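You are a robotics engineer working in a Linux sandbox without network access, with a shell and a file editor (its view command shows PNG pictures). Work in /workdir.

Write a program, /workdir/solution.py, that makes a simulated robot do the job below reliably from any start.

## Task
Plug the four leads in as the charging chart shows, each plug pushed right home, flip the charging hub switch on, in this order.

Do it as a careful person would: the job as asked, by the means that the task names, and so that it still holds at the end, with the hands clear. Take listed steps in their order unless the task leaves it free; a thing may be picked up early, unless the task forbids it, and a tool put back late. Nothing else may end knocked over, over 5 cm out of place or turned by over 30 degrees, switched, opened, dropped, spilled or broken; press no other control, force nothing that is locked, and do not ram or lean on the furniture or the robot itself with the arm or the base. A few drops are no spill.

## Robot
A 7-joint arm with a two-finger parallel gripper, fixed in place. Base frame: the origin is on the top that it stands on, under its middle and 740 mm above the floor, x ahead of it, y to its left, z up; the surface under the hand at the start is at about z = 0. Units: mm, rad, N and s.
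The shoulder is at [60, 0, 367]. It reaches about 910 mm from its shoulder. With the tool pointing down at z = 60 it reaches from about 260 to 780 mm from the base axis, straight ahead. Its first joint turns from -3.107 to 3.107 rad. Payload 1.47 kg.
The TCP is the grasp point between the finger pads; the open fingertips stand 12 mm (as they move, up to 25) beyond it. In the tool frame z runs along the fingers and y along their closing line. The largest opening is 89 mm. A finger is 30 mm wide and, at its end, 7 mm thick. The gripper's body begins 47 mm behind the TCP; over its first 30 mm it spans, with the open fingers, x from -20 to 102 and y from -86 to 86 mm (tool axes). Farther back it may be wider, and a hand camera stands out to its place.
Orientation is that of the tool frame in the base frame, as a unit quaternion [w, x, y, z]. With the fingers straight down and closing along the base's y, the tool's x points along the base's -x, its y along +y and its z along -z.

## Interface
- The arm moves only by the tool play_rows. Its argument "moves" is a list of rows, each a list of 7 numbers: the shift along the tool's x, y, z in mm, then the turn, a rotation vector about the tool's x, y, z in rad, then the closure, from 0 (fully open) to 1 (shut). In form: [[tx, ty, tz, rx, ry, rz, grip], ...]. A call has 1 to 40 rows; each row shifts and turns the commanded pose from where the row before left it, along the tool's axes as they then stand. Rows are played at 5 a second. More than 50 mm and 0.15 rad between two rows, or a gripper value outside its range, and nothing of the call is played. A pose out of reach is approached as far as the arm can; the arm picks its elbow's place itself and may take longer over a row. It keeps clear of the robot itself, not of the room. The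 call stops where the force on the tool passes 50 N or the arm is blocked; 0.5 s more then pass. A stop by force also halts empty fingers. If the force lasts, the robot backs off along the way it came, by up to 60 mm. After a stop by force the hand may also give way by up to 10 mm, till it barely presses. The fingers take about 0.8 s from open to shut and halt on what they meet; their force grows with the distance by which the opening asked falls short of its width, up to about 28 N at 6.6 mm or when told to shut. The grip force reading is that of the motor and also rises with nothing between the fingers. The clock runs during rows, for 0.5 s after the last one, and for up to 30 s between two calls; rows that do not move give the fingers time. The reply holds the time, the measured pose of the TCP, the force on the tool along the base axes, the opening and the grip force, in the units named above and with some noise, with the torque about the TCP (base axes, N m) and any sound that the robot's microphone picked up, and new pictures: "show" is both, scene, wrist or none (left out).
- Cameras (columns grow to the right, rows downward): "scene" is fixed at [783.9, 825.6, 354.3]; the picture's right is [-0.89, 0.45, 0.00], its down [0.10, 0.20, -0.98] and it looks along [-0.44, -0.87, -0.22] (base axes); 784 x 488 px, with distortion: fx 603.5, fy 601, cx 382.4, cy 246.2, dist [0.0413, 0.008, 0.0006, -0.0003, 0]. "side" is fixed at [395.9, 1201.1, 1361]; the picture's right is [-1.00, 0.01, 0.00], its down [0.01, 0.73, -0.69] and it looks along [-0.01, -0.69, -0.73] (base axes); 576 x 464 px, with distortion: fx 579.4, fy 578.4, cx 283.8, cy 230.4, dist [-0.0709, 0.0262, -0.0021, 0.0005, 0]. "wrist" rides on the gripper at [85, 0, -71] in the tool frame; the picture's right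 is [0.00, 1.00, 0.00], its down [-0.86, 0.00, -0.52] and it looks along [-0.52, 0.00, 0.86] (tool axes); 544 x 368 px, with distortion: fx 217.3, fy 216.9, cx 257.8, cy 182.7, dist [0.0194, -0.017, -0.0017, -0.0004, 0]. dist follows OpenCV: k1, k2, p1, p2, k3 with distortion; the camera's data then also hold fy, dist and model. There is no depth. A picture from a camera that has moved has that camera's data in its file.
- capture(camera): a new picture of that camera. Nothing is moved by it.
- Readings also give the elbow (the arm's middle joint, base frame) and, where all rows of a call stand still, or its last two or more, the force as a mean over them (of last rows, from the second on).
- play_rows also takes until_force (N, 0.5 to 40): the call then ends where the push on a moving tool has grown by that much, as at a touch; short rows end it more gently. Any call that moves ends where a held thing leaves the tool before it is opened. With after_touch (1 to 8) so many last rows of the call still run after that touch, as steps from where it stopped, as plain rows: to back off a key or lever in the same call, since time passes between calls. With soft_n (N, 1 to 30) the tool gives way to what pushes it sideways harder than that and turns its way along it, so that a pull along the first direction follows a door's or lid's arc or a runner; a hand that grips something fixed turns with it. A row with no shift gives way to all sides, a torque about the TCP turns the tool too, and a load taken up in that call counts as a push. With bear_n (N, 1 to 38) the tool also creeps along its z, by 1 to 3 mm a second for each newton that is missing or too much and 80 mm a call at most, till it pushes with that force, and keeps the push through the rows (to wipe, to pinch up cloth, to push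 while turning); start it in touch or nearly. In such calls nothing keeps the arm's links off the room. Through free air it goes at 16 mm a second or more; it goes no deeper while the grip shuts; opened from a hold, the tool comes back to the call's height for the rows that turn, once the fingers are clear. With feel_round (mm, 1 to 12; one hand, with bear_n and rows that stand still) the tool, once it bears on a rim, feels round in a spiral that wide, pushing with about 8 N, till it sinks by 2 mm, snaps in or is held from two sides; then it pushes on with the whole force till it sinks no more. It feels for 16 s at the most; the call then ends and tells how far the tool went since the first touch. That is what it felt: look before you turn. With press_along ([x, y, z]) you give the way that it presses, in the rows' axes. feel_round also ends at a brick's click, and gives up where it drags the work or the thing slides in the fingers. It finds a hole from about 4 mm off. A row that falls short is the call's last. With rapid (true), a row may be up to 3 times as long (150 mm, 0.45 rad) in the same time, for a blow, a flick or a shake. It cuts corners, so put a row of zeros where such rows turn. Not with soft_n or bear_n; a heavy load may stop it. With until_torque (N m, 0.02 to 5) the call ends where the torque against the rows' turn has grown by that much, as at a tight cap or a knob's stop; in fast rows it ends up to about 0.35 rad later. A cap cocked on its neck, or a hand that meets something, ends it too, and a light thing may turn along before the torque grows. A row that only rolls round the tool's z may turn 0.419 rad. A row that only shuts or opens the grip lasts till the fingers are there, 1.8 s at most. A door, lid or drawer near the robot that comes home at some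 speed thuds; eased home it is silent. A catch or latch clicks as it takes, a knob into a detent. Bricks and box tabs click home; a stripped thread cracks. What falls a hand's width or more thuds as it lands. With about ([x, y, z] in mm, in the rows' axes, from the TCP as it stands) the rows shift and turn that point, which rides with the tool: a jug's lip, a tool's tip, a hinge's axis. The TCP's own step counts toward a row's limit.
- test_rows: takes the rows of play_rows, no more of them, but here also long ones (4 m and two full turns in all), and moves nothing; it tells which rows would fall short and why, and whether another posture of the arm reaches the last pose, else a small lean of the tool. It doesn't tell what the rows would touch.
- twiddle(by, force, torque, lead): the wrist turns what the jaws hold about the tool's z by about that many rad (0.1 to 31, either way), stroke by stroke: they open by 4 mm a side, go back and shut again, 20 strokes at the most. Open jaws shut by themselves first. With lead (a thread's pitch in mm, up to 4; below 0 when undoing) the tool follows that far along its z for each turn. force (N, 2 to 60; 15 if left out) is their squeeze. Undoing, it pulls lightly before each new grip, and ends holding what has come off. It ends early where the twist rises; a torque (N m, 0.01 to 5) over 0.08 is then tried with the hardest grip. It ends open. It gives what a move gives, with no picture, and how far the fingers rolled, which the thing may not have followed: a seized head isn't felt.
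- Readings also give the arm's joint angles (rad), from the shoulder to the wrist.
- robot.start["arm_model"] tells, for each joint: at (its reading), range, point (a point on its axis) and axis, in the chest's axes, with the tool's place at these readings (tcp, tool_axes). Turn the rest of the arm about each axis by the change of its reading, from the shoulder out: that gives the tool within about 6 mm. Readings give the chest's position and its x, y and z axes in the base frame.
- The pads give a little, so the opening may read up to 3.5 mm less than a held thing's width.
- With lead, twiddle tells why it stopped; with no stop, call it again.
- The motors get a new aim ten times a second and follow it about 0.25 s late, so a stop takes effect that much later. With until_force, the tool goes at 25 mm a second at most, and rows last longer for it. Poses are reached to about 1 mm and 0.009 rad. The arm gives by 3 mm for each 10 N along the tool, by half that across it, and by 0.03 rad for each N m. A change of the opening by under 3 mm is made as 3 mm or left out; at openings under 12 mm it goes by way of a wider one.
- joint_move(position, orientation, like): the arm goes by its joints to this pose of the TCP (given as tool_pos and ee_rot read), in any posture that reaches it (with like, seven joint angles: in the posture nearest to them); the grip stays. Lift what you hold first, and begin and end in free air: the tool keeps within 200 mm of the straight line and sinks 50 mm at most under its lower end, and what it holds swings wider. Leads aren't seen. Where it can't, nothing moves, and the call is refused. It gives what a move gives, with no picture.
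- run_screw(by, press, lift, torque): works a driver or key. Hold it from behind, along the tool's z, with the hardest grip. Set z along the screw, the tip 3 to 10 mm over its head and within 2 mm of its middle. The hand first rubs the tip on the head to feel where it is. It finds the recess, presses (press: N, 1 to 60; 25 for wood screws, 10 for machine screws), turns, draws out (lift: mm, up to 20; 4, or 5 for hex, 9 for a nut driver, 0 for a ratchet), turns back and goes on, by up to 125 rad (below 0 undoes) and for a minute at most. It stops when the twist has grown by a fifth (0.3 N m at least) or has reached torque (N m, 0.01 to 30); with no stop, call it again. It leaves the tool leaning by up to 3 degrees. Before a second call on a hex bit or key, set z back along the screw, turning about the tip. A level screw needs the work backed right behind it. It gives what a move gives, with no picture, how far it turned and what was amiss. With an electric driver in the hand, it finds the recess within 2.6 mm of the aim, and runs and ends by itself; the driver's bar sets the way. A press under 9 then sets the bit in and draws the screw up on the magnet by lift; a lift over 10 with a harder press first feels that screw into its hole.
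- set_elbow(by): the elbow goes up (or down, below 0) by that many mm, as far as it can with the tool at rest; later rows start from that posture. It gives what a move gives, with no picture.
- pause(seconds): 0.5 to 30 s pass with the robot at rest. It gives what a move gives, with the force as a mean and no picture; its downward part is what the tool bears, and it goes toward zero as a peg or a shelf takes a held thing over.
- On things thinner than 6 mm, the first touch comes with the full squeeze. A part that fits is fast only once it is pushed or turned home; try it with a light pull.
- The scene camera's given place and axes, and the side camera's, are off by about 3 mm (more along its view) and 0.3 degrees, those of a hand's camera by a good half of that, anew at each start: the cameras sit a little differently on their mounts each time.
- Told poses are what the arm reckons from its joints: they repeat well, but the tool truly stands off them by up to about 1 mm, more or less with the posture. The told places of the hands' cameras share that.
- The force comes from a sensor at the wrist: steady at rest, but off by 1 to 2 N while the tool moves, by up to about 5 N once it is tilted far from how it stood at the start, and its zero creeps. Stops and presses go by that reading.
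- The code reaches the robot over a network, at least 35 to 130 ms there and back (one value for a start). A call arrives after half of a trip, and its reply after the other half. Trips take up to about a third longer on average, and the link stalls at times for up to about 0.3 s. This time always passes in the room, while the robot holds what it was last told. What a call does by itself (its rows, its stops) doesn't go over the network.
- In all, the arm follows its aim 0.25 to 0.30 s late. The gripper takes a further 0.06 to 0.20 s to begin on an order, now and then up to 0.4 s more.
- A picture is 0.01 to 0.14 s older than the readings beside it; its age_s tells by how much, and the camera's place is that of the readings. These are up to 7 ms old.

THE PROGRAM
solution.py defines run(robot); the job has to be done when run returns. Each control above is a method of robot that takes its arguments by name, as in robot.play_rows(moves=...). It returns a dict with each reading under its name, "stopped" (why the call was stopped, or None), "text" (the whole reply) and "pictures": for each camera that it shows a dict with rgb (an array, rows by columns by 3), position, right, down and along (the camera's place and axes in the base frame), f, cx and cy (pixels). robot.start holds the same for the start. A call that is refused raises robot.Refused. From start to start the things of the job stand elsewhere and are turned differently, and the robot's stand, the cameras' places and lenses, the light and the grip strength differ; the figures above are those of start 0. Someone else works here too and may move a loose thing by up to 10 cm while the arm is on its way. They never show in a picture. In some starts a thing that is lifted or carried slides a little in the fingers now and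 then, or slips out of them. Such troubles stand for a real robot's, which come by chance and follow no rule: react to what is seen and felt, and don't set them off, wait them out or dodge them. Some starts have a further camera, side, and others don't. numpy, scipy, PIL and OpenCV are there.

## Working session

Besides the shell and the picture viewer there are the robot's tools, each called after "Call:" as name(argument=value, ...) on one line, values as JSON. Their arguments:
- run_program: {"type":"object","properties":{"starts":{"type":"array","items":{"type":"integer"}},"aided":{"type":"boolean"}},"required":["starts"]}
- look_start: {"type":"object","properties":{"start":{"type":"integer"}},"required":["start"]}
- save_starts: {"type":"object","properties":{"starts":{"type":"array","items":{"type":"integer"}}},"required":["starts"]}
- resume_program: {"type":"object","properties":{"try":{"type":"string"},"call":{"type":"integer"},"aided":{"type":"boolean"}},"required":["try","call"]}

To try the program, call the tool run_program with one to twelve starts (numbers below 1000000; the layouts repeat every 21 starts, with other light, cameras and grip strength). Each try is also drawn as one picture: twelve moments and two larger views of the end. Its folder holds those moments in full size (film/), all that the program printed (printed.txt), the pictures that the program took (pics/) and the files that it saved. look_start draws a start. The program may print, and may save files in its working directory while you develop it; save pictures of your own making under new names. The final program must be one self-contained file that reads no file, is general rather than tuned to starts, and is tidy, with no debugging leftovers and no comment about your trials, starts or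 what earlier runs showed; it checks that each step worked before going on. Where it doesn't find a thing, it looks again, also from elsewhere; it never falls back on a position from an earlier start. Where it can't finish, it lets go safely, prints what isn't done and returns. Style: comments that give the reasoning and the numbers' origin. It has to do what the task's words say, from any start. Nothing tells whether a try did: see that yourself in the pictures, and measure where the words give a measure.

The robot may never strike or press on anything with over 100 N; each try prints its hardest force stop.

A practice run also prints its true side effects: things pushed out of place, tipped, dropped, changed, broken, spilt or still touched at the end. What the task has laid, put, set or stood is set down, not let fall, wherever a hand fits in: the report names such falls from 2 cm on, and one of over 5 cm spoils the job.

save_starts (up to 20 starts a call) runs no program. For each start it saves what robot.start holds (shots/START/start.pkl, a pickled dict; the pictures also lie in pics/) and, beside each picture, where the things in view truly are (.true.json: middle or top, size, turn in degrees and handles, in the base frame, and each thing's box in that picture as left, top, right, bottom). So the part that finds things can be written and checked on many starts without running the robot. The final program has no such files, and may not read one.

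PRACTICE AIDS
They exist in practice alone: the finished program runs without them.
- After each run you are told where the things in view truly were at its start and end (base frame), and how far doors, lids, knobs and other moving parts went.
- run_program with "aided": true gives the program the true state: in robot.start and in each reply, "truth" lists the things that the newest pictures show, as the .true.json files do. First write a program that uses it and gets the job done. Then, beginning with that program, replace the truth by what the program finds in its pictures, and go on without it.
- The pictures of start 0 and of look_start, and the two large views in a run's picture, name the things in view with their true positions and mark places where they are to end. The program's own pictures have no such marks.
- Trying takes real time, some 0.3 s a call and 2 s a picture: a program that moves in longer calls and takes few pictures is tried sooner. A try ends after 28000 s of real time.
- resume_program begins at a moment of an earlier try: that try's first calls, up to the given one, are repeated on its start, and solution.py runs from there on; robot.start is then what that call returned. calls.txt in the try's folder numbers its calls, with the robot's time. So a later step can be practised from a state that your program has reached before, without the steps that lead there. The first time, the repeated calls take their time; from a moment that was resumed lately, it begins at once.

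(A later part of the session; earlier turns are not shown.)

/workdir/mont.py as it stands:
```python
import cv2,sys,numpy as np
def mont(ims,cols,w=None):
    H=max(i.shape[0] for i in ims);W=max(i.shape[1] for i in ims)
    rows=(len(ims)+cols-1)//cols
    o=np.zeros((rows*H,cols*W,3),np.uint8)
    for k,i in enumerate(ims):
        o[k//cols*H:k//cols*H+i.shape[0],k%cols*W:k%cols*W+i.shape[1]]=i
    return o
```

```bash
cd /workdir && cat src/e_sight.py src/f_hand.py src/g_job.py
```

```text
# ---------------------------------------------------------------- the camera's place

def camera_shift(view, arm):
    """How far the hand camera sits off its told place (tool frame), from the open fingers' outline."""
    inner, tip = arm.gap / 2, finger_reach(arm.gap)
    edges = []      # points on the outline, each with the edge's direction
    for side in (-1, 1):
        edges += [([FINGER_HALF, side * (inner + y), tip], [0, 1, 0]) for y in (2.5, 3.5, 4.5)]
        edges += [([x, side * inner, tip], [1, 0, 0]) for x in np.linspace(-10, 10, 9)]
        edges += [([-FINGER_HALF, side * inner, tip - z], [0, 0, 1]) for z in np.linspace(5, 28, 9)]
    points, ways = (np.array(part, float) for part in zip(*edges))

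    def shown(points):
        return view.pixel(points @ arm.axes.T + arm.place)

    at = shown(points)
    along = shown(points + ways) - at
    normals = np.c_[along[:, 1], -along[:, 0]] / np.linalg.norm(along, axis=1)[:, None]
    pads = shown(np.sign(points) * [0, inner + 3, 0] - [0, 0, 2])
    normals *= np.sign(((at - pads) * normals).sum(1))[:, None]
    steps = np.arange(-9, 9.01, 0.25)
    grey = ndimage.gaussian_filter(view.rgb.mean(2), 0.6)
    profiles = ndimage.map_coordinates(grey, [at[:, k, None] + normals[:, k, None] * steps for k in (1, 0)])
    slopes = np.gradient(profiles, 0.25, axis=1)
    near = slopes[:, 4:-4].argmax(1)[:, None] + np.arange(9)
    weights = np.take_along_axis(slopes, near, 1)
    weights = np.clip(weights - 0.5 * weights.max(1, keepdims=True), 1e-6, None)
    found = at + normals * ((weights * steps[near]).sum(1) / weights.sum(1))[:, None]
    sharp = slopes.max(1) > 15
    fit = least_squares(lambda shift: ((shown(points - shift) - found) * normals).sum(1) * sharp, np.zeros(3),
                        loss="soft_l1", f_scale=0.2)
    shift = fit.x - [-0.3, 0.0, 1.5]     # what this measure reads for a camera in its told place
    return shift if sharp.mean() > 0.6 and np.abs(shift).max() < 7 else np.zeros(3)


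# ---------------------------------------------------------------- hub, docks and chart in pictures

HUB_HALF, HUB_DEPTH, HUB_TOP = 93.0, 64.0, 50.0
PORTS_AT = np.array([60.0, 20.0, -20.0, -60.0])     # ports 1 to 4, to the left of the face's middle
SOCKET_HEIGHT = 29.8                                # of ports and docks' sockets alike
SWITCH_AT = np.array([-60.0, -46.0, 59.0])          # the rocker's top, in the station's axes


def table_colour(view):
    """The table fills most of the picture's upper half whenever the hand looks down at it."""
    return np.median(view.rgb[:view.rgb.shape[0] // 2].reshape(-1, 3), 0)


def spot_hub(view):
    """The station's rough pose from the hub: a dark box with a red rocker near one end. None if not seen."""
    white = table_colour(view)
    tint = chroma(cv2.GaussianBlur(view.rgb, (0, 0), 0.7), white)
    red = (np.abs(np.angle(tint)) < 0.25) & (np.abs(tint) > 0.45) & (view.free > 0)
    dark = np.maximum(np.clip((0.55 - (view.rgb / white).max(2)) / 0.15, 0, 1), red)[::2, ::2]
    corners = np.array(list(itertools.product((-HUB_HALF, HUB_HALF), (-HUB_DEPTH, 0), (0, HUB_TOP))))
    pixels = np.argwhere(view.free[::2, ::2] > 0)
    dark, pixels = dark[tuple(pixels.T)], 2.0 * pixels[:, ::-1]

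    def depth(v, chosen):
        station = Station(np.r_[v[:2], 0], v[2])
        return inside(view.pixel(corners @ station.axes + station.origin), pixels[chosen])

    def contrast(v, chosen):
        deep = depth(v, chosen)
        within, around = dark[chosen][deep > 0], dark[chosen][(deep < 0) & (deep > -8)]
        return within.mean() - around.mean() if min(len(within), len(around)) > 60 else 0.0

    best, found = 0.5, None
    count, labels = cv2.connectedComponents(cv2.morphologyEx(red.astype(np.uint8), cv2.MORPH_OPEN, np.ones((4, 4))))
    for pixel in ndimage.center_of_mass(red, labels, range(1, count)):
        rocker = view.on_plane(pixel[::-1], SWITCH_AT[2] * UP, UP)
        near = np.linalg.norm(view.on_plane(pixels, 25 * UP, UP) - rocker, axis=1) < 240
        guesses = [np.r_[(rocker - SWITCH_AT @ Station(rocker, yaw).axes)[:2], yaw] for yaw in np.arange(48) * np.pi / 24]
        guess = max(guesses, key=lambda v: contrast(v, near))
        near = np.abs(depth(guess, np.s_[:])) < 14
        if contrast(guess, near) < 0.3:
            continue
        v = least_squares(lambda v: 0.5 + 0.5 * np.tanh(depth(v, near) / 2) - dark[near], guess, x_scale=[1, 1, 0.01]).x
        if contrast(v, np.s_[:]) > best and np.linalg.norm(v[:2] - guess[:2]) < 20:
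            best, found = contrast(v, np.s_[:]), Station(np.r_[v[:2], 0], v[2])
    return found


def face_picture(view, station, middle, half_width, half_height, cell=0.25):
    """A patch of the row's face as one who stands before it sees it: grey values, where they count, their places."""
    grid = plane_grid(middle, -station.left, -UP, np.arange(-half_width, half_width + cell / 2, cell),
                      np.arange(-half_height, half_height + cell / 2, cell))
    return view.sample(view.rgb.max(2), grid), view.sample(view.free * (view.leads < 0.7), grid), grid


def socket_response(grey, clear, shape, cell=0.25):
    """How much each place of a face picture looks like a socket: a dark hole, in a bright rim or wall."""
    x, y = np.abs(np.meshgrid(np.arange(-10, 10 + cell / 2, cell), np.arange(-7, 7 + cell / 2, cell)))
    if shape is WIDE:       # the rim of a port measures 14.2 by 6.8
        depth = np.minimum(6.7 - x, 3.0 - y)
        parts = np.abs(depth) < 0.55, (np.abs(depth) > 1.2) & (depth > -2.4)
    else:                   # a dock's slot measures 10 by 4, its round hole 6.5 across
        depth = 3.25 - np.hypot(x, y) if shape.round else np.minimum(5 - x, 2 - y)
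        parts = (depth < -0.2) & (depth > -2.2), depth > 0.2
    kernels = [(part / part.sum()).astype(np.float32) for part in parts]
    shares = [cv2.filter2D(clear, -1, kernel) for kernel in kernels]
    bright, dark = (cv2.filter2D(np.log(grey + 12) * clear, -1, kernel) / (share + 1e-6)
                    for kernel, share in zip(kernels, shares))
    return (bright - dark) * (np.minimum(*shares) > 0.6)


def spot_socket(view, station, socket, reach):
    """Where a socket shows within reach of its reckoned place, as a point of the face; None if it doesn't."""
    grey, clear, grid = face_picture(view, station, socket.place, reach + 10, reach + 7)
    response = socket_response(grey, clear, socket.shape)[28:-28, 40:-40]
    row, column = np.unravel_index(response.argmax(), response.shape)
    around = response[max(row - 1, 0):row + 2, max(column - 1, 0):column + 2]
    if around.size < 9 or around.min() < (0.06 if socket.shape is WIDE else 0.3):
        return None
    return grid[row + 28, column + 40]


def measure_hub(view, station):
    """The station's pose from the row of ports, whose spacing gives the distance. None if they don't show."""
    best, rough = 0.0, None
    for out, swing in itertools.product(np.arange(-21, 22, 3), np.radians(np.arange(-6, 6.1, 2))):
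        trial = Station(station.at(0, out, 0), station.yaw + swing)
        grey, clear, grid = face_picture(view, trial, trial.at(0, 0, SOCKET_HEIGHT), 95, 12, 0.5)
        response = np.minimum(socket_response(grey, clear, WIDE, 0.5), 0.3)[14:-14]
        together = sum(response[:, 80 * k + 20:80 * k + 121] for k in range(4))
        if together.max() > best:
            row, column = np.unravel_index(together.argmax(), together.shape)
            best, rough = together.max(), Station(grid[row + 14, column + 140] - SOCKET_HEIGHT * UP, trial.yaw)
    if rough is None:
        return None
    seen = [(left, spot_socket(view, rough, Socket("", WIDE, rough.at(left, 0, SOCKET_HEIGHT)), 2.5)) for left in PORTS_AT]
    seen = [(left, view.pixel(point)) for left, point in seen if point is not None]
    if len(seen) < 3:
        return None

    def misses(v):
        trial = Station(v[:3], v[3])
        shown = [view.pixel(trial.at(left, 0, SOCKET_HEIGHT)) - pixel for left, pixel in seen]
        return np.r_[np.ravel(shown), 0.3 * v[2]]      # the hub stands on the table, at about z = 0

    fit = least_squares(misses, np.r_[rough.origin, rough.yaw], loss="soft_l1", f_scale=0.4, x_scale=[1, 1, 1, 0.01])
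    return Station(fit.x[:3], fit.x[3]) if abs(fit.x[2]) < 5 and np.median(np.abs(fit.fun)) < 0.6 else None


def ink(grey):
    """How much darker than its paper each pixel of a line of text is."""
    paper = cv2.morphologyEx(grey, cv2.MORPH_CLOSE, np.ones((len(grey) // 2 | 1,) * 2))
    return 1 - grey / np.maximum(paper, 1)


def cut_out(text):
    spans = []
    for axis, share in ((1, 0.45), (0, 0.35)):
        profile = ndimage.gaussian_filter1d(text.mean(axis), 1.0)
        marked = np.nonzero(profile >= share * np.percentile(profile, 90))[0]
        spans.append(slice(marked[0], marked[-1] + 1))
    return text[tuple(spans)]


def likeness(name, label):
    """How well a name from the chart matches a dock's label, on which names are 66 to 78 wide."""
    def strokes(text):      # without what is the same all along a line, such as the dock's lower edge
        return cv2.GaussianBlur(text, (0, 0), 1.5) - cv2.blur(text, (41, 1))

    return max(cv2.matchTemplate(strokes(label), strokes(cv2.resize(name, (2 * width, 2 * height), interpolation=cv2.INTER_AREA)),
                                 cv2.TM_CCOEFF_NORMED).max() for width in range(66, 79) for height in (7, 8, 10))


def spot_docks(view, station):
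    """The docks' sockets in a picture of the row: dark holes in a white face, each with a name below."""
    middle = station.at(station.local(view.place)[0], 0, SOCKET_HEIGHT)
    grey, clear, grid = face_picture(view, station, middle, 170, 16, 0.5)
    responses = [socket_response(grey, clear, shape, 0.5) for shape in (NARROW, ROUND)]
    wall = cv2.medianBlur(np.clip(grey, 0, 255).astype(np.uint8), 41)
    best = np.max(responses, 0) * (wall > 0.45 * table_colour(view).mean())
    best *= (np.abs(station.local(grid)[..., 0]) > HUB_HALF + 30) & (np.abs(grid[..., 2] - middle[2]) < 7)
    docks = []
    for peak in map(tuple, np.argwhere((best == ndimage.maximum_filter(best, 81)) & (best > 0.55))):
        dock = Socket("dock", (NARROW, ROUND)[int(responses[1][peak] > responses[0][peak])], grid[peak])
        place = spot_socket(view, station, dock, 2)
        sides = view.sample(view.rgb.max(2), (grid[peak] + np.outer([-30, -20, -12, 12, 20, 30], station.left))[None])
        if place is not None and np.median(np.abs(sides / wall[peak] - 1)) < 0.25:
            dock.place, dock.seen_from = place, view.place
            dock.label = ink(face_picture(view, station, place - 19 * UP, 42, 10, 0.5)[0])
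            docks.append(dock)
    return docks


def read_chart(view, white):
    """The chart's rows from the top, each as (the bar's colour, the dock's name). None if it is not all seen."""
    tint = chroma(cv2.GaussianBlur(view.rgb, (0, 0), 0.6), white)
    vivid = ((np.abs(tint) > 0.27) & (view.free > 0) & ((view.rgb / white).max(2) > 0.3)).astype(np.uint8)
    lines = np.zeros_like(vivid)
    for rise in range(-6, 7):
        stroke = cv2.line(np.zeros((13, 51), np.uint8), (0, 6 - rise), (50, 6 + rise), 1)
        lines |= cv2.morphologyEx(vivid, cv2.MORPH_OPEN, stroke)
    count, labels = cv2.connectedComponents(lines)
    bars = []
    for label in range(1, count):
        rows, columns = np.nonzero(labels == label)
        length = np.ptp(columns)
        if length > 55 and len(rows) < length ** 2 / 8:
            ends = np.array([columns.max(), columns.min()], float)     # the hand camera shows the chart upside down
            colour = tint[rows, columns]
            bars.append((np.c_[ends, np.polyval(np.polyfit(columns, rows, 1), ends)],
                         colour[np.abs(colour) >= np.percentile(np.abs(colour), 70)].mean()))
    bars.sort(key=lambda bar: -bar[0][:, 1].mean())
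    sheet = np.array([[x, row] for row in range(4) for x in (0, 1)], np.float32)   # bars run from x = 0 to 1
    for group in itertools.combinations(bars[:12], 4):
        ends = np.concatenate([bar[0] for bar in group])
        to_picture = cv2.findHomography(sheet, ends)[0]
        hues = [abs(np.angle(a[1] / b[1])) for a, b in itertools.combinations(group, 2)]
        if to_picture is None or min(hues) < 0.25 or np.abs(cv2.perspectiveTransform(sheet[None], to_picture) - ends).max() > 4:
            continue
        rows = []
        for row, (_, colour) in enumerate(group):   # the name stands in a box at the bar's right end
            box = np.stack(np.meshgrid(np.linspace(1.03, 1.8, 240), row + np.linspace(-0.38, 0.16, 44)), -1)
            at = cv2.perspectiveTransform(box, to_picture).astype(np.float32)
            if cv2.remap(view.free, at, None, cv2.INTER_NEAREST).mean() > 0.97:
                rows.append((colour, cut_out(ink(cv2.remap(view.rgb.mean(2), at, None, cv2.INTER_CUBIC)))))
        if len(rows) == 4:
            return rows
    return None


# ---------------------------------------------------------------- grasps

LEAN = 0.15         # keeps the hand's body off the devices that stand on the docks
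HOLD_AT = 21.0      # the fingers' middle behind the body's front, which leaves 6 between them and the face
CARRY = 55.0        # a carried plug rides this high: over the plugs that are in already
HOVER = 60.0        # from this height the camera sees the whole plug past the fingers


class Grasp:
    """The hand's pose for taking what lies at a point of the table by its sides."""

    def __init__(self, point, yaw, width, spare, table, lean=LEAN):
        self.point, self.yaw, self.width, self.opening = point, yaw, width, width + 2 * spare
        self.table, self.axes = table, tool_frame(yaw, lean)
        tips = np.r_[point[:2], table + FINGER_HALF * abs(np.sin(lean))]
        self.place = tips - finger_reach(width) * self.axes[:, 2]

    def raised(self, height, back=0.0):
        return self.place + height * UP - back * heading(self.yaw), self.axes

    def patch(self, along, across):
        return plane_grid(np.r_[self.point[:2], self.table + CABLE / 2], heading(self.yaw),
                          heading(self.yaw + np.pi / 2), along, across)

    def litter(self, view, plug):
        """The area of lead (mm2) that the fingers would land on or pinch, other than the plug itself."""
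        across = np.arange(self.width / 2 + 2, self.opening / 2 + 8.5)
        patch = self.patch(np.arange(-FINGER_HALF - 1, FINGER_HALF + 2), np.r_[-across, across])
        pixels = view.pixel(patch).reshape(-1, 2)
        own = np.maximum(plug.depth(view, pixels, 0), plug.depth(view, pixels, 1)).reshape(patch.shape[:2])
        between = self.patch(np.arange(-FINGER_HALF, FINGER_HALF), np.arange(-self.width / 2, self.width / 2))
        others = view.leads - view.layers[plug.colour]
        return ((view.sample(view.leads, patch) * (own < -1.5)).sum() + view.sample(others, between).sum()
                + 0.2 * (1 - view.sample(view.free, patch)).sum())


class Held:
    """A plug's pose in the tool frame."""

    def __init__(self, plug, place, axes):
        self.colour, self.shape = plug.colour, plug.shape
        self.place = axes.T @ (plug.place - place) * [1, 0, 1]      # the pads centre it and square it up
        way = unit(axes.T @ plug.axes[:, 0] * [1, 0, 1])
        side = np.array([0.0, -np.sign(way[0]), 0.0])
        self.axes = np.c_[way, side, np.cross(way, side)]
        self.edge = 0.0     # what front_edge read while the plug still lay on the table

    def tool_pose(self, place, axes):
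        """Where the tool has to be for the plug to have this pose."""
        tool_axes = axes @ self.axes.T
        return place - tool_axes @ self.place, tool_axes

    def front(self, arm):
        return arm.place + arm.axes @ self.place

    def points(self):
        return np.concatenate(self.shape.parts) @ self.axes.T + self.place


# ---------------------------------------------------------------- getting about and looking

class Worker:
    """The arm with what it knows of the table: moves clear of things and takes pictures."""

    def __init__(self, robot):
        self.arm = Arm(robot)
        self.first_view = View(robot.start["pictures"]["wrist"])
        self.arm.camera_shift = camera_shift(self.first_view, self.arm)
        self.white = table_colour(self.first_view)
        self.station = None
        self.colours = []
        self.touches = [0.0]    # heights at which the table was felt; it is told to be at about 0

    def log(self, *words):
        pass

    @property
    def table(self):
        return float(np.median(self.touches))

    def look(self, tag=""):
        view = self.arm.look()
        if self.colours:
            paint(view, self.white, self.colours)
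        return view

    def clearance(self, poses, gap=None, held=None):
        if self.station is None:    # nothing on the table is taller than the chart, 265
            return min(place[2] for place, _ in poses) - 290
        return self.station.clearance(poses, self.arm.gap if gap is None else gap, held)

    def swing_is_clear(self, first, last):
        """Whether the hand stays clear while the joints go evenly from one posture to the other."""
        count = int(3 + np.abs(last - first).max() / 0.12)
        poses = [self.arm.kinematics.forward(joints)[:2] for joints in np.linspace(first, last, count)]
        ends = [poses[0], poses[-1]]
        high_enough = min(place[2] for place, _ in poses) > min(min(place[2] for place, _ in ends) - 12, 130)
        return high_enough and self.clearance(poses) > min(25.0, self.clearance(ends) - 4)

    def travel(self, place, axes):
        """Goes to a pose by the joints, so that the arm arrives in its usual posture."""
        arm = self.arm
        goal = arm.kinematics.posture(place, axes)
        if goal is None or self.clearance([(place, axes)]) < 8:
            raise Trouble("out of reach")
        above = np.r_[place[:2], max(place[2] + 40, 330.0)]
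        for attempt in range(3):
            if attempt and arm.place[2] < 400:
                arm.shift(110 * UP - (35 * self.station.inward if self.station else 0))
            for stops in ([place], [above, place]):
                postures = [arm.joints] + [arm.kinematics.posture(stop, axes) for stop in stops[:-1]] + [goal]
                if postures[1] is None or not all(map(self.swing_is_clear, postures, postures[1:])):
                    self.log("swing not clear", attempt, len(stops))
                    continue
                try:
                    for stop, joints in zip(stops, postures[1:]):
                        arm.take_posture(stop, axes, joints)
                except arm.robot.Refused as e:
                    self.log("refused", str(e)[:150])
                    continue
                if not arm.stopped and np.linalg.norm(arm.place - place) < 10:
                    return
                self.log("travel fell short", arm.stopped)
        raise Trouble("no clear way for the arm")

    def look_from(self, camera, turns, tag=""):
        """A picture with the camera at a place, in the first of the hand's turns that the arm can take."""
        for axes in turns:
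            try:
                self.travel(camera - axes @ CAMERA_AT, axes)
            except Trouble:
                continue
            return self.look(tag)
        return None

    def look_at_row(self, left, out, up, lean, tag=""):
        """A picture toward the row from a place in its axes; a far place is reached by rolling the hand."""
        camera = self.station.at(left, out, up)
        side = np.sign(self.station.left @ camera)
        return self.look_from(camera, [tool_frame(self.station.yaw, lean, side * roll) for roll in (0, 0.3, 0.6)], tag)

    # ---- learning the station

    def find_hub(self):
        """Looks down from several places till the hub shows, then measures its ports from the front."""
        stands = [None] + [(np.array([x, y, 450.0]), yaw) for x, y in ((360, 100), (360, -120), (480, 0), (360, 300))
                           for yaw in (-0.8, 0.3)]
        for stand in stands:
            self.station = None
            view = self.look_from(stand[0], [tool_frame(stand[1], -0.2)], "find") if stand else self.look("find")
            self.station = spot_hub(view) if view else None
            if self.station is None:
                continue
            for left, out, up in ((0, 165, 115), (50, 150, 100), (-50, 150, 130)):
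                view = self.look_at_row(left, out, up, 0.5, "hub")
                measured = measure_hub(view, self.station) if view else None
                if measured:
                    self.station = measured
                    return
        raise Trouble("the hub was not found")

    def find_chart(self):
        """The chart leans behind the hub; its rows give the leads' colours and the docks' names."""
        for left, out, up in ((20, 15, 330), (-60, 25, 350), (100, 25, 350), (20, 70, 400), (-140, 50, 380), (190, 50, 380)):
            view = self.look_at_row(left, out, up, 0.55, "chart")
            rows = read_chart(view, self.white) if view else None
            if rows:
                self.colours = [colour for colour, _ in rows]
                return [name for _, name in rows]
        raise Trouble("the chart could not be read")

    def find_docks(self, names):
        """Looks along the row on both sides of the hub till every name of the chart is found on a dock."""
        seen = []
        for left, out, up in ((260, 180, 130), (-260, 170, 130), (190, 200, 150), (-190, 180, 150),
                              (330, 160, 110), (-320, 150, 110)):
            view = self.look_at_row(left, out, up, 0.5, "docks")
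            seen += spot_docks(view, self.station) if view else []
            scores = np.array([[likeness(name, dock.label) for name in names] for dock in seen]).reshape(-1, len(names))
            scores = np.where(scores == scores.max(1, keepdims=True), scores, 0)
            if len(seen) and scores.max(0).min() > 0.6:     # a wrong name matches by 0.5 at most, the right one by 0.8
                docks = [seen[k] for k in scores.argmax(0)]
                if min(np.linalg.norm(a.place - b.place) for a, b in itertools.combinations(docks, 2)) > 50:
                    return docks
        raise Trouble("not all docks were found")

    def learn_station(self):
        self.find_hub()
        docks = self.find_docks(self.find_chart())
        hub = self.station
        # All sockets are level: where the docks' rays pass that height, the row's long line is found.
        level = hub.origin[2] + SOCKET_HEIGHT
        places = [d.seen_from + (d.place - d.seen_from) * (level - d.seen_from[2]) / (d.place[2] - d.seen_from[2]) for d in docks]
        lefts, outs, _ = hub.local(np.array(places + [hub.origin])).T
        station = self.station = Station(hub.origin * [1, 1, 0], hub.yaw + np.arctan(np.polyfit(lefts, outs, 1)[0]))
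        station.ports = [Socket(f"hub port {k + 1}", WIDE, station.at(left, 0, SOCKET_HEIGHT)) for k, left in enumerate(PORTS_AT)]
        station.docks = docks
        for row, (port, dock) in enumerate(zip(station.ports, docks)):
            ray = dock.place - dock.seen_from
            dock.place = dock.seen_from + ray * ((station.origin - dock.seen_from) @ station.inward / (ray @ station.inward))
            dock.place[2] = SOCKET_HEIGHT
            dock.name = f"the dock of chart row {row + 1}"
            port.colour = dock.colour = row

    # ---- finding the plugs

    def seated(self, socket):
        return Plug(socket.colour, socket.shape, socket.place, self.station.yaw)

    def loose_plugs(self, view, colour):
        """The lead's plugs that are not in yet, as far as the picture shows them: {socket: plug}."""
        sockets = [s for s in self.station.sockets if s.colour == colour]

        def usable(points):
            ok = self.station.local(points)[..., 1] > 2
            for socket in sockets:
                if socket.filled:
                    shown = view.on_plane(view.pixel(self.seated(socket).middle), points[0, 0], UP)
                    ok &= np.linalg.norm(points - shown, axis=-1) > 20
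            return ok

        def cost(plugs):
            found = [plug for plug in plugs if plug]
            if len(found) == 2 and np.linalg.norm(found[0].middle - found[1].middle) < 11:
                return np.inf
            return sum(plug.misfit if plug else 0.4 for plug in plugs)

        wanted = [s for s in sockets if not s.filled]
        options = [[plug.fitted([view], self.table) for plug in spot_plugs(view, colour, s.shape, self.table, usable)]
                   + [None] for s in wanted]
        return {s: plug for s, plug in zip(wanted, min(itertools.product(*options), key=cost)) if plug}

    def survey(self, enough):
        """The loose plugs, {socket: (plug, view)}; looks from more places till enough are found."""
        found = {}
        wanted = [s for s in self.station.sockets if not s.filled]
        for left, out in ((0, 120), (0, 300), (230, 130), (-230, 120), (120, 60), (-120, 60)):
            view = self.look_at_row(left, out, 390, -0.3, "survey")
            for colour in {s.colour for s in wanted if s not in found} if view else ():
                seen = self.loose_plugs(view, colour)
                if len(seen) >= sum(s.colour == colour for s in found):
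                    found.update({s: (plug, view) for s, plug in seen.items()})
            if enough(found) or len(found) == len(wanted):
                break
        return found

    def look_down_on(self, point, yaw, tag=""):
        """A close picture from straight above a point, if possible with the hand turned to yaw."""
        for height in (190, 280):
            for way in (yaw, self.station.yaw, np.arctan2(point[1], point[0])):
                turns = [tool_frame(way, lean) for lean in (-0.3, -0.05)]
                view = self.look_from(np.r_[point[:2], height], turns, tag)
                if view:
                    return view
        raise Trouble("no place to look from")

    def examine(self, socket, plug):
        """Finds a plug again from close above; someone may have moved it since it was seen."""
        for _ in range(3):
            view = self.look_down_on(plug.at(-BODY - 5), plug.yaw, "top")
            seen = self.loose_plugs(view, socket.colour).get(socket)
            if seen is None:
                break
            self.log("top", seen)
            if np.linalg.norm(seen.middle - plug.middle) < 30:
                return seen, view
            plug = seen
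        raise Trouble("the plug is not where it was seen")

    def stands_out(self, socket, view):
        """How far a socket's plug stands out from home in a picture; None if there is no plug."""
        seated = self.seated(socket)
        plug = seated.fitted([view], socket.place[2] - socket.shape.height / 2)
        out, aside, _ = (seated.place - plug.place) @ seated.axes
        self.log("check", socket.name, out, aside, plug.misfit)
        return out if plug.misfit < 0.35 and abs(aside) < 4 and abs(wrap(plug.yaw - seated.yaw)) < 0.3 else None
```

```bash
cd /workdir && cat src/h_work.py dev_job.py dev_rec.py
```

```text
# ---------------------------------------------------------------- the job

LEAD_REACH = 370.0      # a plug can lie this far from its lead's other socket: 440 of cable, less the bends
PULL_LIMIT = 4.5        # a carry stops at this pull; a plug may come out of its socket from 5 N on
GRIP_PUSH = 19.0        # pushed harder than about 27 N, a plug slides in the fingers
FULL_PUSH = 42.0        # plugs need up to 35 N, and the robot stops by itself at 50
# Where to try, left and up, when the tip meets the face; a socket takes a tip from about 2 off.
SEARCH = ((0, 0), (0, 2.2), (0, -2.2), (-2.5, 0), (2.5, 0), (0, 4.4), (0, -4.4), (-2.5, 2.5), (2.5, 2.5))


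class Job(Worker):

    # ---- taking and laying down

    def can_take(self, grasp):
        return (self.clearance([grasp.raised(0), grasp.raised(HOVER)], grasp.opening) > 3
                and self.clearance([grasp.raised(HOVER)], grasp.opening) > 8
                and self.arm.kinematics.posture(*grasp.raised(HOVER)) is not None)

    def take(self, grasp, stand_off):
        """Lowers the open fingers till they feel the table, and shuts them. Gives the pose before shutting."""
        arm = self.arm
        arm.opening = grasp.opening
        arm.move([grasp.raised(HOVER), grasp.raised(45)])
        arm.move([grasp.raised(18)], until_force=3)
        self.settle(grasp.raised(16))
        arm.shift(-21 * UP, step=4, until_force=2.5)
        felt = arm.place[2] - grasp.place[2] + grasp.table + 0.7        # the arm gives by that much at the touch
        self.log("touch", (arm.place - grasp.place) @ frame(grasp.yaw), arm.force, arm.stopped)
        if abs(felt - self.table) < 2:
            self.touches.append(felt)
        elif felt - self.table > stand_off:
            arm.move([grasp.raised(HOVER)])
            raise Trouble("a finger landed on something")
        arm.shift(0.7 * UP)
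        pose = arm.place, arm.axes
        arm.grip(0.0)
        self.log("gap", arm.gap)
        return pose

    def let_go(self, opening):
        self.arm.grip(opening)
        self.arm.shift(-22 * self.arm.axes[:, 2])
        self.arm.shift(45 * UP)

    def lower_and_let_go(self, width):
        self.arm.shift(-(self.arm.place[2] - self.table) * UP, until_force=2.5)
        self.arm.shift(0.7 * UP)
        self.let_go(width + 9)

    def lift(self, grasp, plug, view):
        """Lifts what is held; from under another lead it is first drawn out backward."""
        front = np.linalg.norm(plug.place[:2] - grasp.point[:2]) + plug.shape.tip
        ahead = plane_grid(np.r_[plug.at(plug.shape.tip)[:2], self.table + 8], -heading(plug.yaw),
                           heading(plug.yaw + np.pi / 2), np.arange(-2, max(front - 10, 16)), np.arange(-8, 9))
        away = (grasp.place + 6 * UP - (front + 12) * heading(plug.yaw), grasp.axes)
        if view.sample(view.leads - view.layers[plug.colour], ahead).sum() > 12 and self.clearance([away]) > 3:
            self.log("draw out")
            self.arm.move([away], until_force=PULL_LIMIT)
        return self.arm.shift((grasp.place[2] + CARRY - 5 - self.arm.aim[2]) * UP, until_force=PULL_LIMIT)

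    def open_place(self, plug, views, least):
        """A shift that brings a plug to free table, within its lead's reach; at least that long."""
        anchors = [s.place for s in self.station.sockets if s.colour == plug.colour and s.filled]
        around = plane_grid(np.r_[plug.at(-20)[:2], self.table + 2], heading(plug.yaw), heading(plug.yaw + np.pi / 2),
                            np.arange(-32, 33, 2), np.arange(-26, 27, 2))

        def cost(shift):
            place = plug.middle + shift
            litter = np.mean([(view.sample(view.leads - 0.7 * view.layers[plug.colour], around + shift)
                               + 0.15 * (1 - view.sample(view.free, around + shift))).sum() for view in views]) * 4
            limits = [100 - self.station.local(place)[1], self.station.local(place)[1] - 300,
                      330 - np.linalg.norm(place[:2]), np.linalg.norm(place[:2]) - 700]
            limits += [np.linalg.norm(place - anchor) - LEAD_REACH for anchor in anchors]
            return litter + 5 * np.maximum(limits, 0).sum() + 0.25 * np.linalg.norm(shift) + 0.3 * shift @ heading(plug.yaw)

        shifts = [reach * heading(way) for reach in least + np.array([0, 30, 60, 100]) for way in np.arange(16) * np.pi / 8]
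        for shift in sorted(shifts, key=cost):
            over = self.arm.aim + shift, self.arm.aim_axes
            down = np.r_[over[0][:2], self.table + 25], over[1]
            if self.clearance(along_path((self.arm.aim, self.arm.aim_axes), [over, down])) > 3 and self.arm.reaches([over, down]):
                return shift
        return np.zeros(3)

    def lay_out(self, socket, plug, view, overview):
        """Takes a hemmed-in plug wherever the fingers fit, by its body or its cable, and lays it in the open."""
        spots = [(plug.at(-back), plug.yaw, plug.shape.width, 0.3 * abs(back - HOLD_AT)) for back in (HOLD_AT, 8, 15, 32)]
        spots += [(point, yaw, CABLE, 6 + 0.15 * np.linalg.norm(point - plug.middle))
                  for point, yaw in follow_cable(view, plug, self.table)[1:]]
        options = []
        for (point, yaw, width, cost), spare, flip in itertools.product(spots, (5.0, 3.0), (0, np.pi)):
            grasp = Grasp(point, yaw + flip, width, spare, self.table, 0.0)
            options.append((cost + grasp.litter(view, plug) + flip + 5 - spare + socket.failures * np.random.rand() * 4, grasp))
        options = [option for option in sorted(options, key=lambda option: option[0]) if self.can_take(option[1])][:1]
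        if not options:
            raise Trouble("the hand does not fit at the plug")
        grasp = options[0][1]
        self.log("lay out", options[0][0], grasp.width, np.linalg.norm(grasp.point - plug.place))
        self.arm.opening = grasp.opening
        self.travel(*grasp.raised(HOVER))
        self.take(grasp, 7.0)
        start = self.arm.aim
        if self.arm.gap > 1.5:
            self.lift(grasp, plug, view)
            lifted = Plug(plug.colour, plug.shape, plug.place + (self.arm.aim - start) * [1, 1, 0], plug.yaw)
            least = max(0.0, 60 - np.linalg.norm(lifted.place - plug.place))
            self.arm.shift(self.open_place(lifted, [overview], least), until_force=PULL_LIMIT)
        self.look("laid")
        self.lower_and_let_go(grasp.width)

    def put_back(self, held, overview):
        """Lays a held plug on free table, to be taken afresh."""
        arm = self.arm
        if arm.gap < 3:
            return self.let_go(held.shape.width + 9)
        arm.shift((self.table + CARRY - held.front(arm)[2]) * UP, until_force=PULL_LIMIT)
        way = arm.axes @ held.axes[:, 0]
        plug = Plug(held.colour, held.shape, held.front(arm), np.arctan2(way[1], way[0]))
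        arm.shift(self.open_place(plug, [overview], 0.0), until_force=PULL_LIMIT)
        upright = held.tool_pose(held.front(arm), frame(plug.yaw))
        if arm.reaches([upright]):
            arm.move([upright])
        self.lower_and_let_go(held.shape.width)

    # ---- carrying and pushing home

    def before(self, socket, held, out, left=0.0, up=0.0, roll=0.0):
        """The tool's pose with the plug's tip that far out from its socket."""
        front = socket.place + np.array([left, out + held.shape.tip, up + self.table]) @ self.station.axes
        return held.tool_pose(front, frame(self.station.yaw, 0.0, roll))

    def route(self, socket, held, start):
        """A clear way from the lifted plug to its socket that the arm can follow, and the roll that it needs."""
        side = np.sign(self.station.left @ socket.place)
        way = start[1] @ held.axes[:, 0]
        short = wrap(self.station.yaw - np.arctan2(way[1], way[0]))
        # The last joint turns against the yaw; where its range ends, the hand goes round the long way.
        sweeps = sorted((short, short - np.sign(short) * 2 * np.pi), key=lambda sweep: abs(self.arm.joints[6] - sweep + 1.5))
        rolls = side * np.array([0.0, 0.25, 0.45, 0.6, 0.75][:5 if held.shape.round else 1])
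        for sweep, roll in itertools.product(sweeps, rolls):
            over = self.before(socket, held, 14, up=CARRY - SOCKET_HEIGHT, roll=roll)
            ends = [over, self.before(socket, held, 10, roll=roll)]
            half = turn(sweep / 2 * UP) @ start[1]
            for wide in (0, 70, 140):
                out = -wide * self.station.inward
                poses = [(start[0] + out, start[1]), ((start[0] + over[0]) / 2 + out, half), (over[0] + out, over[1])] + ends
                if self.clearance(along_path(start, poses[:-1]), held.shape.width, held.points()) < 4:
                    continue
                if self.arm.reaches([start] + poses + [self.before(socket, held, -held.shape.tip - 22, roll=roll)]):
                    self.log("route", np.degrees(sweep), roll, wide)
                    return poses, roll
        raise Trouble("no way to the socket")

    def settle(self, pose):
        """Moves till the measured pose is the one asked for: pushes leave the robot's aim a little off."""
        arm = self.arm
        arm.move([pose], step=10)
        for _ in range(2):
            miss = pose[0] - arm.place
            if np.linalg.norm(miss) < 0.8:
                break
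            arm.shift(0.7 * miss)

    def push(self, limit, give_up=lambda push: False):
        """Pushes inward in small steps, giving way to side loads, till the snap or the limit; then eases off."""
        arm, inward, rest = self.arm, self.station.inward, self.arm.force
        arm.shift(22 * inward, step=2, until_force=4)
        for _ in range(22):
            force = arm.force - rest
            push = -force @ inward
            self.log("  push", round(self.station.local(arm.place)[1], 1), self.station.axes @ force, arm.gap, arm.sounds)
            if arm.heard("snap") or push > limit or give_up(push):
                break
            arm.shift(2.5 * inward + np.clip(0.3 * (force + push * inward), -1.2, 1.2))
        arm.move([(arm.place, arm.aim_axes)], step=8)

    def enter(self, socket, held, roll, aside):
        """Gets the tip into its socket, trying round it where it meets the face, and pushes as the grip allows."""
        arm = self.arm

        def depth():
            return (held.front(arm) - socket.place) @ self.station.inward + held.shape.tip

        def stuck(push):    # a tip that has entered goes on by 2 mm or more as the push grows to 11 N
            depths.append(depth())
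            return depths[-1] > held.shape.tip + 3 or (push > 11 and not entered())

        def entered():
            return arm.heard("snap") or depths[-1] > min(depths[0] + 1.3, 2.5)

        for left, up in SEARCH:
            self.settle(self.before(socket, held, 6, left + aside, up, roll))
            arm.sounds, depths = "", []
            self.log("try", left, up, self.station.local(arm.place)[1] + depth())
            self.push(GRIP_PUSH, stuck)
            if entered():
                return
        self.settle(self.before(socket, held, 10, aside, 0, roll))
        raise Trouble("the tip did not find its socket")

    def push_from_behind(self, socket):
        """Pushes a plug that sticks in its socket by its shoulders, with the fingers either side of the cable."""
        arm, station = self.arm, self.station
        side = np.sign(station.left @ socket.place)
        axis = socket.place + self.table * UP - (socket.shape.tip + BODY + 5 + FINGER_HALF) * station.inward
        for roll in side * np.array([0.0, 0.25, 0.45, 0.6, 0.75][:5 if socket.shape.round else 1]):
            axes = tool_frame(station.yaw, LEAN, roll)
            place = axis - (finger_reach(0) - 7.5) * axes[:, 2]
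            if arm.reaches([(place, axes), (place + 40 * station.inward, axes)]):
                break
        arm.grip(socket.shape.width + 9)
        if np.linalg.norm(place - arm.place) > 50:
            self.travel(place + 55 * UP, axes)
        arm.move([(place, axes)], until_force=6)
        self.settle((place, axes))
        arm.grip(7.0)       # the strain relief is 7 thick at the body
        self.look("behind")
        arm.sounds = ""
        self.push(FULL_PUSH, lambda push: station.local(arm.place)[1] < BODY + FINGER_HALF - 4)
        arm.shift(-2 * station.inward)

    def has_slipped(self, held, view):
        edge = front_edge(view, held)
        self.log("edge", edge, held.edge, self.arm.gap)
        return edge is None or abs(edge - held.edge) > 2.5 or self.arm.gap < held.shape.width - 3

    def pick_up(self, socket, plug, view):
        """Takes a plug for plugging in; None if it does not lie well for that."""
        arm = self.arm
        grasps = [Grasp(plug.at(-HOLD_AT), plug.yaw, plug.shape.width, spare, self.table) for spare in (5.0, 3.0)]
        litter = [grasp.litter(view, plug) for grasp in grasps]
        self.log("litter", np.array(litter))
        grasp = grasps[litter[0] > litter[1] + 3]
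        if min(litter) > 10 or plug.misfit > 0.2 or socket.failures % 3 == 2 or not self.can_take(grasp):
            return None
        arm.opening = grasp.opening
        self.travel(*grasp.raised(HOVER))
        again = plug.fitted([self.look("hover")], self.table)
        self.log("hover", again)
        if again.misfit > 0.3 or np.linalg.norm(again.middle - plug.middle) > 12:
            raise Trouble("the plug has been moved")
        # The slanting view shifts a raised plug along its length, so that comes from the view from above.
        rise = (again.place - plug.place) @ plug.axes[:, 0]
        plug = Plug(plug.colour, plug.shape, again.place - rise * plug.axes[:, 0], again.yaw)
        grasp = Grasp(plug.at(-HOLD_AT), plug.yaw, plug.shape.width, (grasp.opening - grasp.width) / 2, self.table)
        if rise > 3:
            return None
        try:
            self.route(socket, Held(plug, grasp.place, grasp.axes), grasp.raised(CARRY - 5))
        except Trouble:
            return None
        held = Held(plug, *self.take(grasp, 2.5))
        held.edge = front_edge(self.look("shut"), held)
        self.log("edge", held.edge)
        if abs(arm.gap - grasp.width + 0.3) > 1.5 or held.edge is None or abs(held.edge + 2) > 6:
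            self.let_go(grasp.opening)
            raise Trouble("the fingers did not close on the plug as they should")
        self.lift(grasp, plug, view)
        return held

    def plug_in(self, socket, plug, overview):
        arm = self.arm
        plug, view = self.examine(socket, plug)
        held = self.pick_up(socket, plug, view)
        if held is None:
            socket.failures += 1
            return self.lay_out(socket, plug, view, overview)
        self.held = held
        try:
            if self.has_slipped(held, self.look("lifted")):
                raise Trouble("the plug has slipped")
            poses, roll = self.route(socket, held, (arm.aim, arm.aim_axes))
            if not arm.move(poses, until_force=PULL_LIMIT):
                self.log(arm.stopped, arm.force)
                raise Trouble("the lead is caught")
            view = self.look("ready")
            if self.has_slipped(held, view):
                raise Trouble("the plug has slipped")
            # Seen between the fingers the socket's side offset is exact; its height is better known from the table.
            seen = spot_socket(view, self.station, socket, 4.5)
            aside = 0.0 if seen is None else np.clip((seen - socket.place) @ self.station.left, -2.5, 2.5)
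            self.log("seen", None if seen is None else self.station.axes @ (seen - socket.place))
            socket.place = socket.place + aside * self.station.left
            self.enter(socket, held, roll, 0.0)
        except Trouble:
            self.look("trouble")
            self.put_back(held, overview)
            raise
        socket.filled = True
        self.finish(socket, arm.heard("snap"))

    def finish(self, socket, snapped=False):
        if not snapped:
            self.push_from_behind(socket)
        socket.home = self.arm.heard("snap")
        self.log("finish", socket.name, socket.home)
        self.let_go(socket.shape.width + 9)
        self.arm.sounds = ""

    # ---- the whole job

    def check(self, sockets):
        """Looks down on plugs that should be in, and notes those that are out or not right home."""
        for group in ([s for s in sockets if s in self.station.ports],
                      [s for s in sockets if self.station.local(s.place)[0] > HUB_HALF],
                      [s for s in sockets if self.station.local(s.place)[0] < -HUB_HALF]):
            if not group:
                continue
            left = self.station.local(np.mean([s.place for s in group], 0))[0]
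            views = (self.look_at_row(left - back * np.sign(left), out, up, 0.0, "check")
                     for back, out, up in ((0, 125, 200), (60, 130, 220), (120, 140, 260)))
            for view in filter(None, views):
                outs = {socket: self.stands_out(socket, view) for socket in group}
                group = [socket for socket in group if outs[socket] is None or outs[socket] > 3.5]
                if not group:
                    break
            for socket in group if view else ():
                socket.filled, socket.home = outs[socket] is not None, False

    def next_plug(self):
        """Chooses lead by lead, the dock's end first, so that few cables cross before the hub."""
        sockets = self.station.sockets
        begun = [s for s in sockets if not s.filled and s.failures < 4
                 and any(other.filled and other.colour == s.colour for other in sockets)]
        found = self.survey(lambda found: any(s in found for s in begun))

        def litter(socket):
            plug, view = found[socket]
            return Grasp(plug.at(-HOLD_AT), plug.yaw, plug.shape.width, 3.0, self.table).litter(view, plug)

        def cost(socket):
            plug, view = found[socket]
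            row = plane_grid(self.station.at(0, -8, HUB_TOP), self.station.left, self.station.inward,
                             np.arange(-380, 380, 2.0), np.arange(0, 8, 2.0))
            draped = view.sample(view.layers[socket.colour], row).sum() > 6
            lead = sum(min(litter(s), 60) for s in found if s.colour == socket.colour)
            return (min(litter(socket), 100) + 0.5 * lead + 100 * plug.misfit + 25 * socket.failures - 60 * draped
                    - 90 * (socket in begun) - 15 * (socket in self.station.docks) + 0.05 * self.station.local(plug.place)[1])

        if not found:
            raise Trouble("no loose plug is in sight")
        socket = min(found, key=cost)
        self.log("next", socket.name, {s.name[-7:]: round(cost(s)) for s in found})
        return socket, *found[socket]

    def plug_all(self):
        """True once all eight plugs have snapped home and are seen to be so."""
        sockets = self.station.sockets
        for _ in range(MAXTRIES):
            socket = None
            try:
                if self.arm.heard("pop") or all(s.home for s in sockets):
                    self.arm.sounds = ""
                    self.check([s for s in sockets if s.filled])
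                    if all(s.home for s in sockets):
                        return True
                short = [s for s in sockets if s.filled and not s.home]
                if short:
                    self.check(short[:1])
                    if short[0].filled:
                        self.finish(short[0])
                    continue
                socket, plug, overview = self.next_plug()
                self.plug_in(socket, plug, overview)
            except Trouble as trouble:
                self.log("TROUBLE", trouble)
                if socket:
                    socket.failures += 1
        return False

    def switch_on(self):
        """Presses the rocker's near half with the edge of the shut fingers till it clicks."""
        arm = self.arm
        arm.grip(0.0)
        axes = tool_frame(self.station.yaw, 0.4)
        place = self.station.at(*SWITCH_AT + [0, 9, 1]) - axes @ [FINGER_HALF, 0, finger_reach(0)]
        clear = place + 60 * UP - 40 * self.station.inward, axes
        self.travel(*clear)
        self.look("switch0")
        arm.move([(place + 15 * UP, axes)])
        arm.sounds = ""
        arm.shift(-25 * UP, until_force=2)
        for _ in range(14):
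            self.log("switch", arm.place - place, arm.force, arm.sounds)
            if arm.heard("click") or arm.force[2] > 38:
                break
            arm.shift(-1.5 * UP)
        arm.move([(place + 15 * UP, axes), clear])
        self.look("switch1")
        return arm.heard("click")
NAMES=['orange','teal','red','purple']
COL=[.85*np.exp(1j*np.radians(25)),.67*np.exp(1j*np.radians(-173.6)),1.05*np.exp(1j*np.radians(-.6)),.51*np.exp(1j*np.radians(-107))]
def tplug(t):
    sh={'wide':WIDE,'narrow':NARROW,'round':ROUND}[t['name'].split()[1]]; yaw=np.radians(t['yaw']+90)
    return Plug(NAMES.index(t['name'].split()[0]),sh,np.array(t['centre'],float)+{'wide':15.5,'narrow':17,'round':15}[sh.name]*heading(yaw),yaw)
class Dev(Job):
    def log(s,*w):
        r=s.arm.robot; o=[]
        for x in w:
            if isinstance(x,Plug):
                t=r.truth.get(f'{NAMES[x.colour]} {x.shape.name} plug'); 
                x=f"<{NAMES[x.colour]} {x.shape.name} {s.station.local(x.middle)[:2].round()} yaw {np.degrees(wrap(x.yaw)):.0f} mis {x.misfit:.2f}"+(f" | err {((x.place-tplug(t).place)@x.axes).round(1)} tilt {t['tilt']} z {t['foot_top_z']}>" if t else '>')
            elif isinstance(x,np.ndarray): x=x.round(1)
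            elif isinstance(x,float): x=round(float(x),2)
            elif isinstance(x,str) and x.startswith('stopped'): x='STOP '+x[15:40]
            o.append(str(x))
        with open('dev.txt','a') as f: f.write(f"{r.n:4d} {r.last['time_s']:6.1f} "+' '.join(o)+'\n')
    def look(s,tag=''):
        r=s.arm.robot; r.tag=tag; r.extra=dict(shift=s.arm.camera_shift,held=(lambda h:h and (h.colour,h.shape.name,h.place,h.axes))(getattr(s,'held',None)))
        v=Job.look(s,tag); s.log('pic',r.k-1,tag); return v
MAXTRIES=18
def run(robot):
    r=Rec(robot); j=Dev(r); a=j.arm; ok=None; np.random.seed(1)
    try:
        j.learn_station(); st=j.station
        if 'charging hub switch' in r.truth:
            sw=np.array(r.truth['charging hub switch']['centre'],float); sw[2]=0; T=Station(sw+60*U_+46*N_,-np.pi/4)
            j.log('station',np.degrees(st.yaw),*[T.local(s.place) for s in st.sockets[::3]+st.docks],[d.shape.name for d in st.docks])
        for s,n in zip(st.sockets,'port1 port2 port3 port4 baby tooth face night'.split()): s.name=n
        a.grip(27)
        ok=j.plug_all() and j.switch_on(); j.look_at_row(0,120,390,-.3,'end')
        print(ok,[s.name for s in st.sockets if not s.home],sum(s.failures for s in st.sockets))
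    except Exception:
        import traceback; j.log(traceback.format_exc()); print('CRASH')


# ======== development only ========
import pickle
class Rec:
    def __init__(s,robot):
        s._r=robot; s.start=robot.start; s.Refused=robot.Refused; s.log=[]; s.tag=''; s.last=robot.start; s.truth={}; s.n=0; s.k=0; s.extra=None
        s._t(robot.start)
    def _t(s,rep):
        for t in rep.get('truth') or []: s.truth[t['name']]=t
    def __getattr__(s,name):
        f=getattr(s._r,name)
        def g(**k):
            s.n+=1
            rep=f(**k); s._t(rep)
            if 'tool_pos' in rep: s.last=rep
            if name=='capture':
                pic=dict(rep['pictures'][k['camera']]); pic['rgb']=cv2.imencode('.png',np.asarray(pic['rgb']),[cv2.IMWRITE_PNG_COMPRESSION,1])[1]
                e=dict(tag=s.tag,n=s.n,cam=k['camera'],pic=pic,p=s.last['tool_pos'],q=s.last['ee_rot'],gap=s.last['finger_gap'],truth=rep.get('truth'),t=s.last['time_s'],extra=s.extra); s.k+=1
                with open('log.pkl','ab') as fh: pickle.dump(e,fh)
            return rep
        return g
U_=np.array([.70711,.70711,0]);N_=np.array([-.70711,.70711,0])
```

```bash
cd /workdir && cat dl.py sh2.py p11.py; ls runs | tail -8; grep -n "pic" runs/008_start19/dev.txt | tail -22 | cut -c1-60
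```

```text
import pickle,glob,sys,cv2,numpy as np
from mont import mont
src=''.join(open(f).read() for f in sorted(glob.glob('/workdir/src/*.py')))
exec(compile(src,'core','exec'),globals())
U_=np.array([.70711,.70711,0]);N_=np.array([-.70711,.70711,0])
def load(run):
    L=[]
    with open(f'{run}/log.pkl','rb') as fh:
        while True:
            try: e=pickle.load(fh)
            except EOFError: break
            if 'pic' in e: e['pic']['rgb']=cv2.imdecode(e['pic']['rgb'],1)
            L.append(e)
    return L
def pose(e):
    w,x,y,z=e['q']; return np.array(e['p'],float),Rotation.from_quat([x,y,z,w]).as_matrix()
def mkview(e,shift=np.zeros(3)):
    class R:
        def capture(s,camera): return {'pictures':{'wrist':e['pic']}}
    a=Arm.__new__(Arm); a.robot=R(); a.place,a.axes=pose(e); a.gap=e['gap']; a.camera_shift=shift; a.white=None
    return a.look()
def tr(e,name):
    for t in e['truth'] or []:
        if t['name']==name: return t
def lab(im,t):
    im=np.ascontiguousarray(np.clip(im,0,255).astype(np.uint8)); cv2.putText(im,str(t),(3,14),0,.5,(255,255,0),1); return im
def save(ims,cols,f='v/a.png'): cv2.imwrite('/workdir/'+f,mont(ims,cols)[...,::-1])
# usage: sh2.py RUN:idx[,idx] ... [xK] [c] -> montage (c = crop round the fingers)
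from dl import *
k=1;crop=False;ims=[];cols=None
for a in sys.argv[1:]:
    if a[0]=='x': k=float(a[1:])
    elif a=='c': crop=True
    elif a[0]=='n': cols=int(a[1:])
for a in sys.argv[1:]:
    if ':' not in a: continue
    r,ii=a.split(':'); L=load(glob.glob(f'runs/{r.replace("_","_start")}')[0]); I=[]
    for t in ii.split(','): I+=[int(t)] if t.lstrip('-').isdigit() else [i for i,e in enumerate(L) if e['tag']==t]
    for i in I:
        im=L[i]['pic']['rgb']; im=im[150:310,198:318] if crop else im
        ims.append(lab(cv2.resize(im,None,fx=k,fy=k,interpolation=cv2.INTER_CUBIC),f"{r} {i} {L[i]['tag']}"))
save(ims,cols or max(1,int(1700/ims[0].shape[1])))
from p8 import *
np.set_printoptions(precision=2)
off=lambda e:(np.array(e['pic']['position'])-pose(e)[0])@pose(e)[1]
print('start',np.mean([off((lambda d:dict(pic=d['pictures']['wrist'],p=d['tool_pos'],q=d['ee_rot']))(pickle.load(open(f'shots/{s}/start.pkl','rb')))) for s in range(40)],0))
for r in ('006_start11','008_start11','008_start0'):
    L=load('runs/'+r); print(r,np.mean([off(e) for e in L],0),np.std([off(e) for e in L],0), np.mean([np.array([e['pic'][k] for k in('right','down','along')])@pose(e)[1] for e in L],0).ravel())
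# the fingers in later pictures, against the start's calibration
class A: pass
import dl
for s in (0,1,4,11,13,19):
    L=load(f'runs/008_start{s}'); o=[]
    for e in L:
        if e['tag'] in('hover2','lifted') and len(o)<4:
            v=mkview(e,e['extra']['shift']); P,R=v.tool; g=ndimage.gaussian_filter(v.rgb.mean(2),.5); d=[]
            for sd in(-1,1):
                x,y=v.pixel(P+R@[15,sd*(e['gap']/2+3.5),finger_reach(e['gap'])]); t=np.arange(-8,8,.1); pr=np.gradient(ndimage.map_coordinates(g,[y+t,x+0*t])); d.append(t[pr.argmin()])
            o.append((e['gap'],round(float(np.mean(d)),1)))
    print(s,L[0]['extra']['shift'],o)
006_start6
007_start0
008_start0
008_start1
008_start11
008_start13
008_start19
008_start4
6:   7   11.0 pic 2 hover1
7:   9   12.4 pic 3 hover2
13:  16   21.2 pic 4 lifted
14:  19   36.2 pic 5 ready
25:  34   49.1 pic 6 home
26:  40   56.9 pic 7 survey
28:  42   63.0 pic 8 hover1
29:  44   64.2 pic 9 hover2
35:  51   72.9 pic 10 lifted
36:  54   84.8 pic 11 ready
54:  75  104.7 pic 12 trouble
56:  83  116.7 pic 13 survey
59:  85  118.9 pic 14 survey
62:  87  121.0 pic 15 survey
65:  89  123.2 pic 16 survey
68:  91  125.3 pic 17 survey
71:  93  127.5 pic 18 survey
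74:  95  129.6 pic 19 survey
77:  97  131.7 pic 20 survey
80: 100  136.7 pic 21 switch0
82: 104  141.0 pic 22 switch1
83: 106  143.3 pic 23 end
```

```bash
cd /workdir && python3 sh2.py 008_19:4,5,10,11,12 c x3 n5
```

```text
(no output)
```

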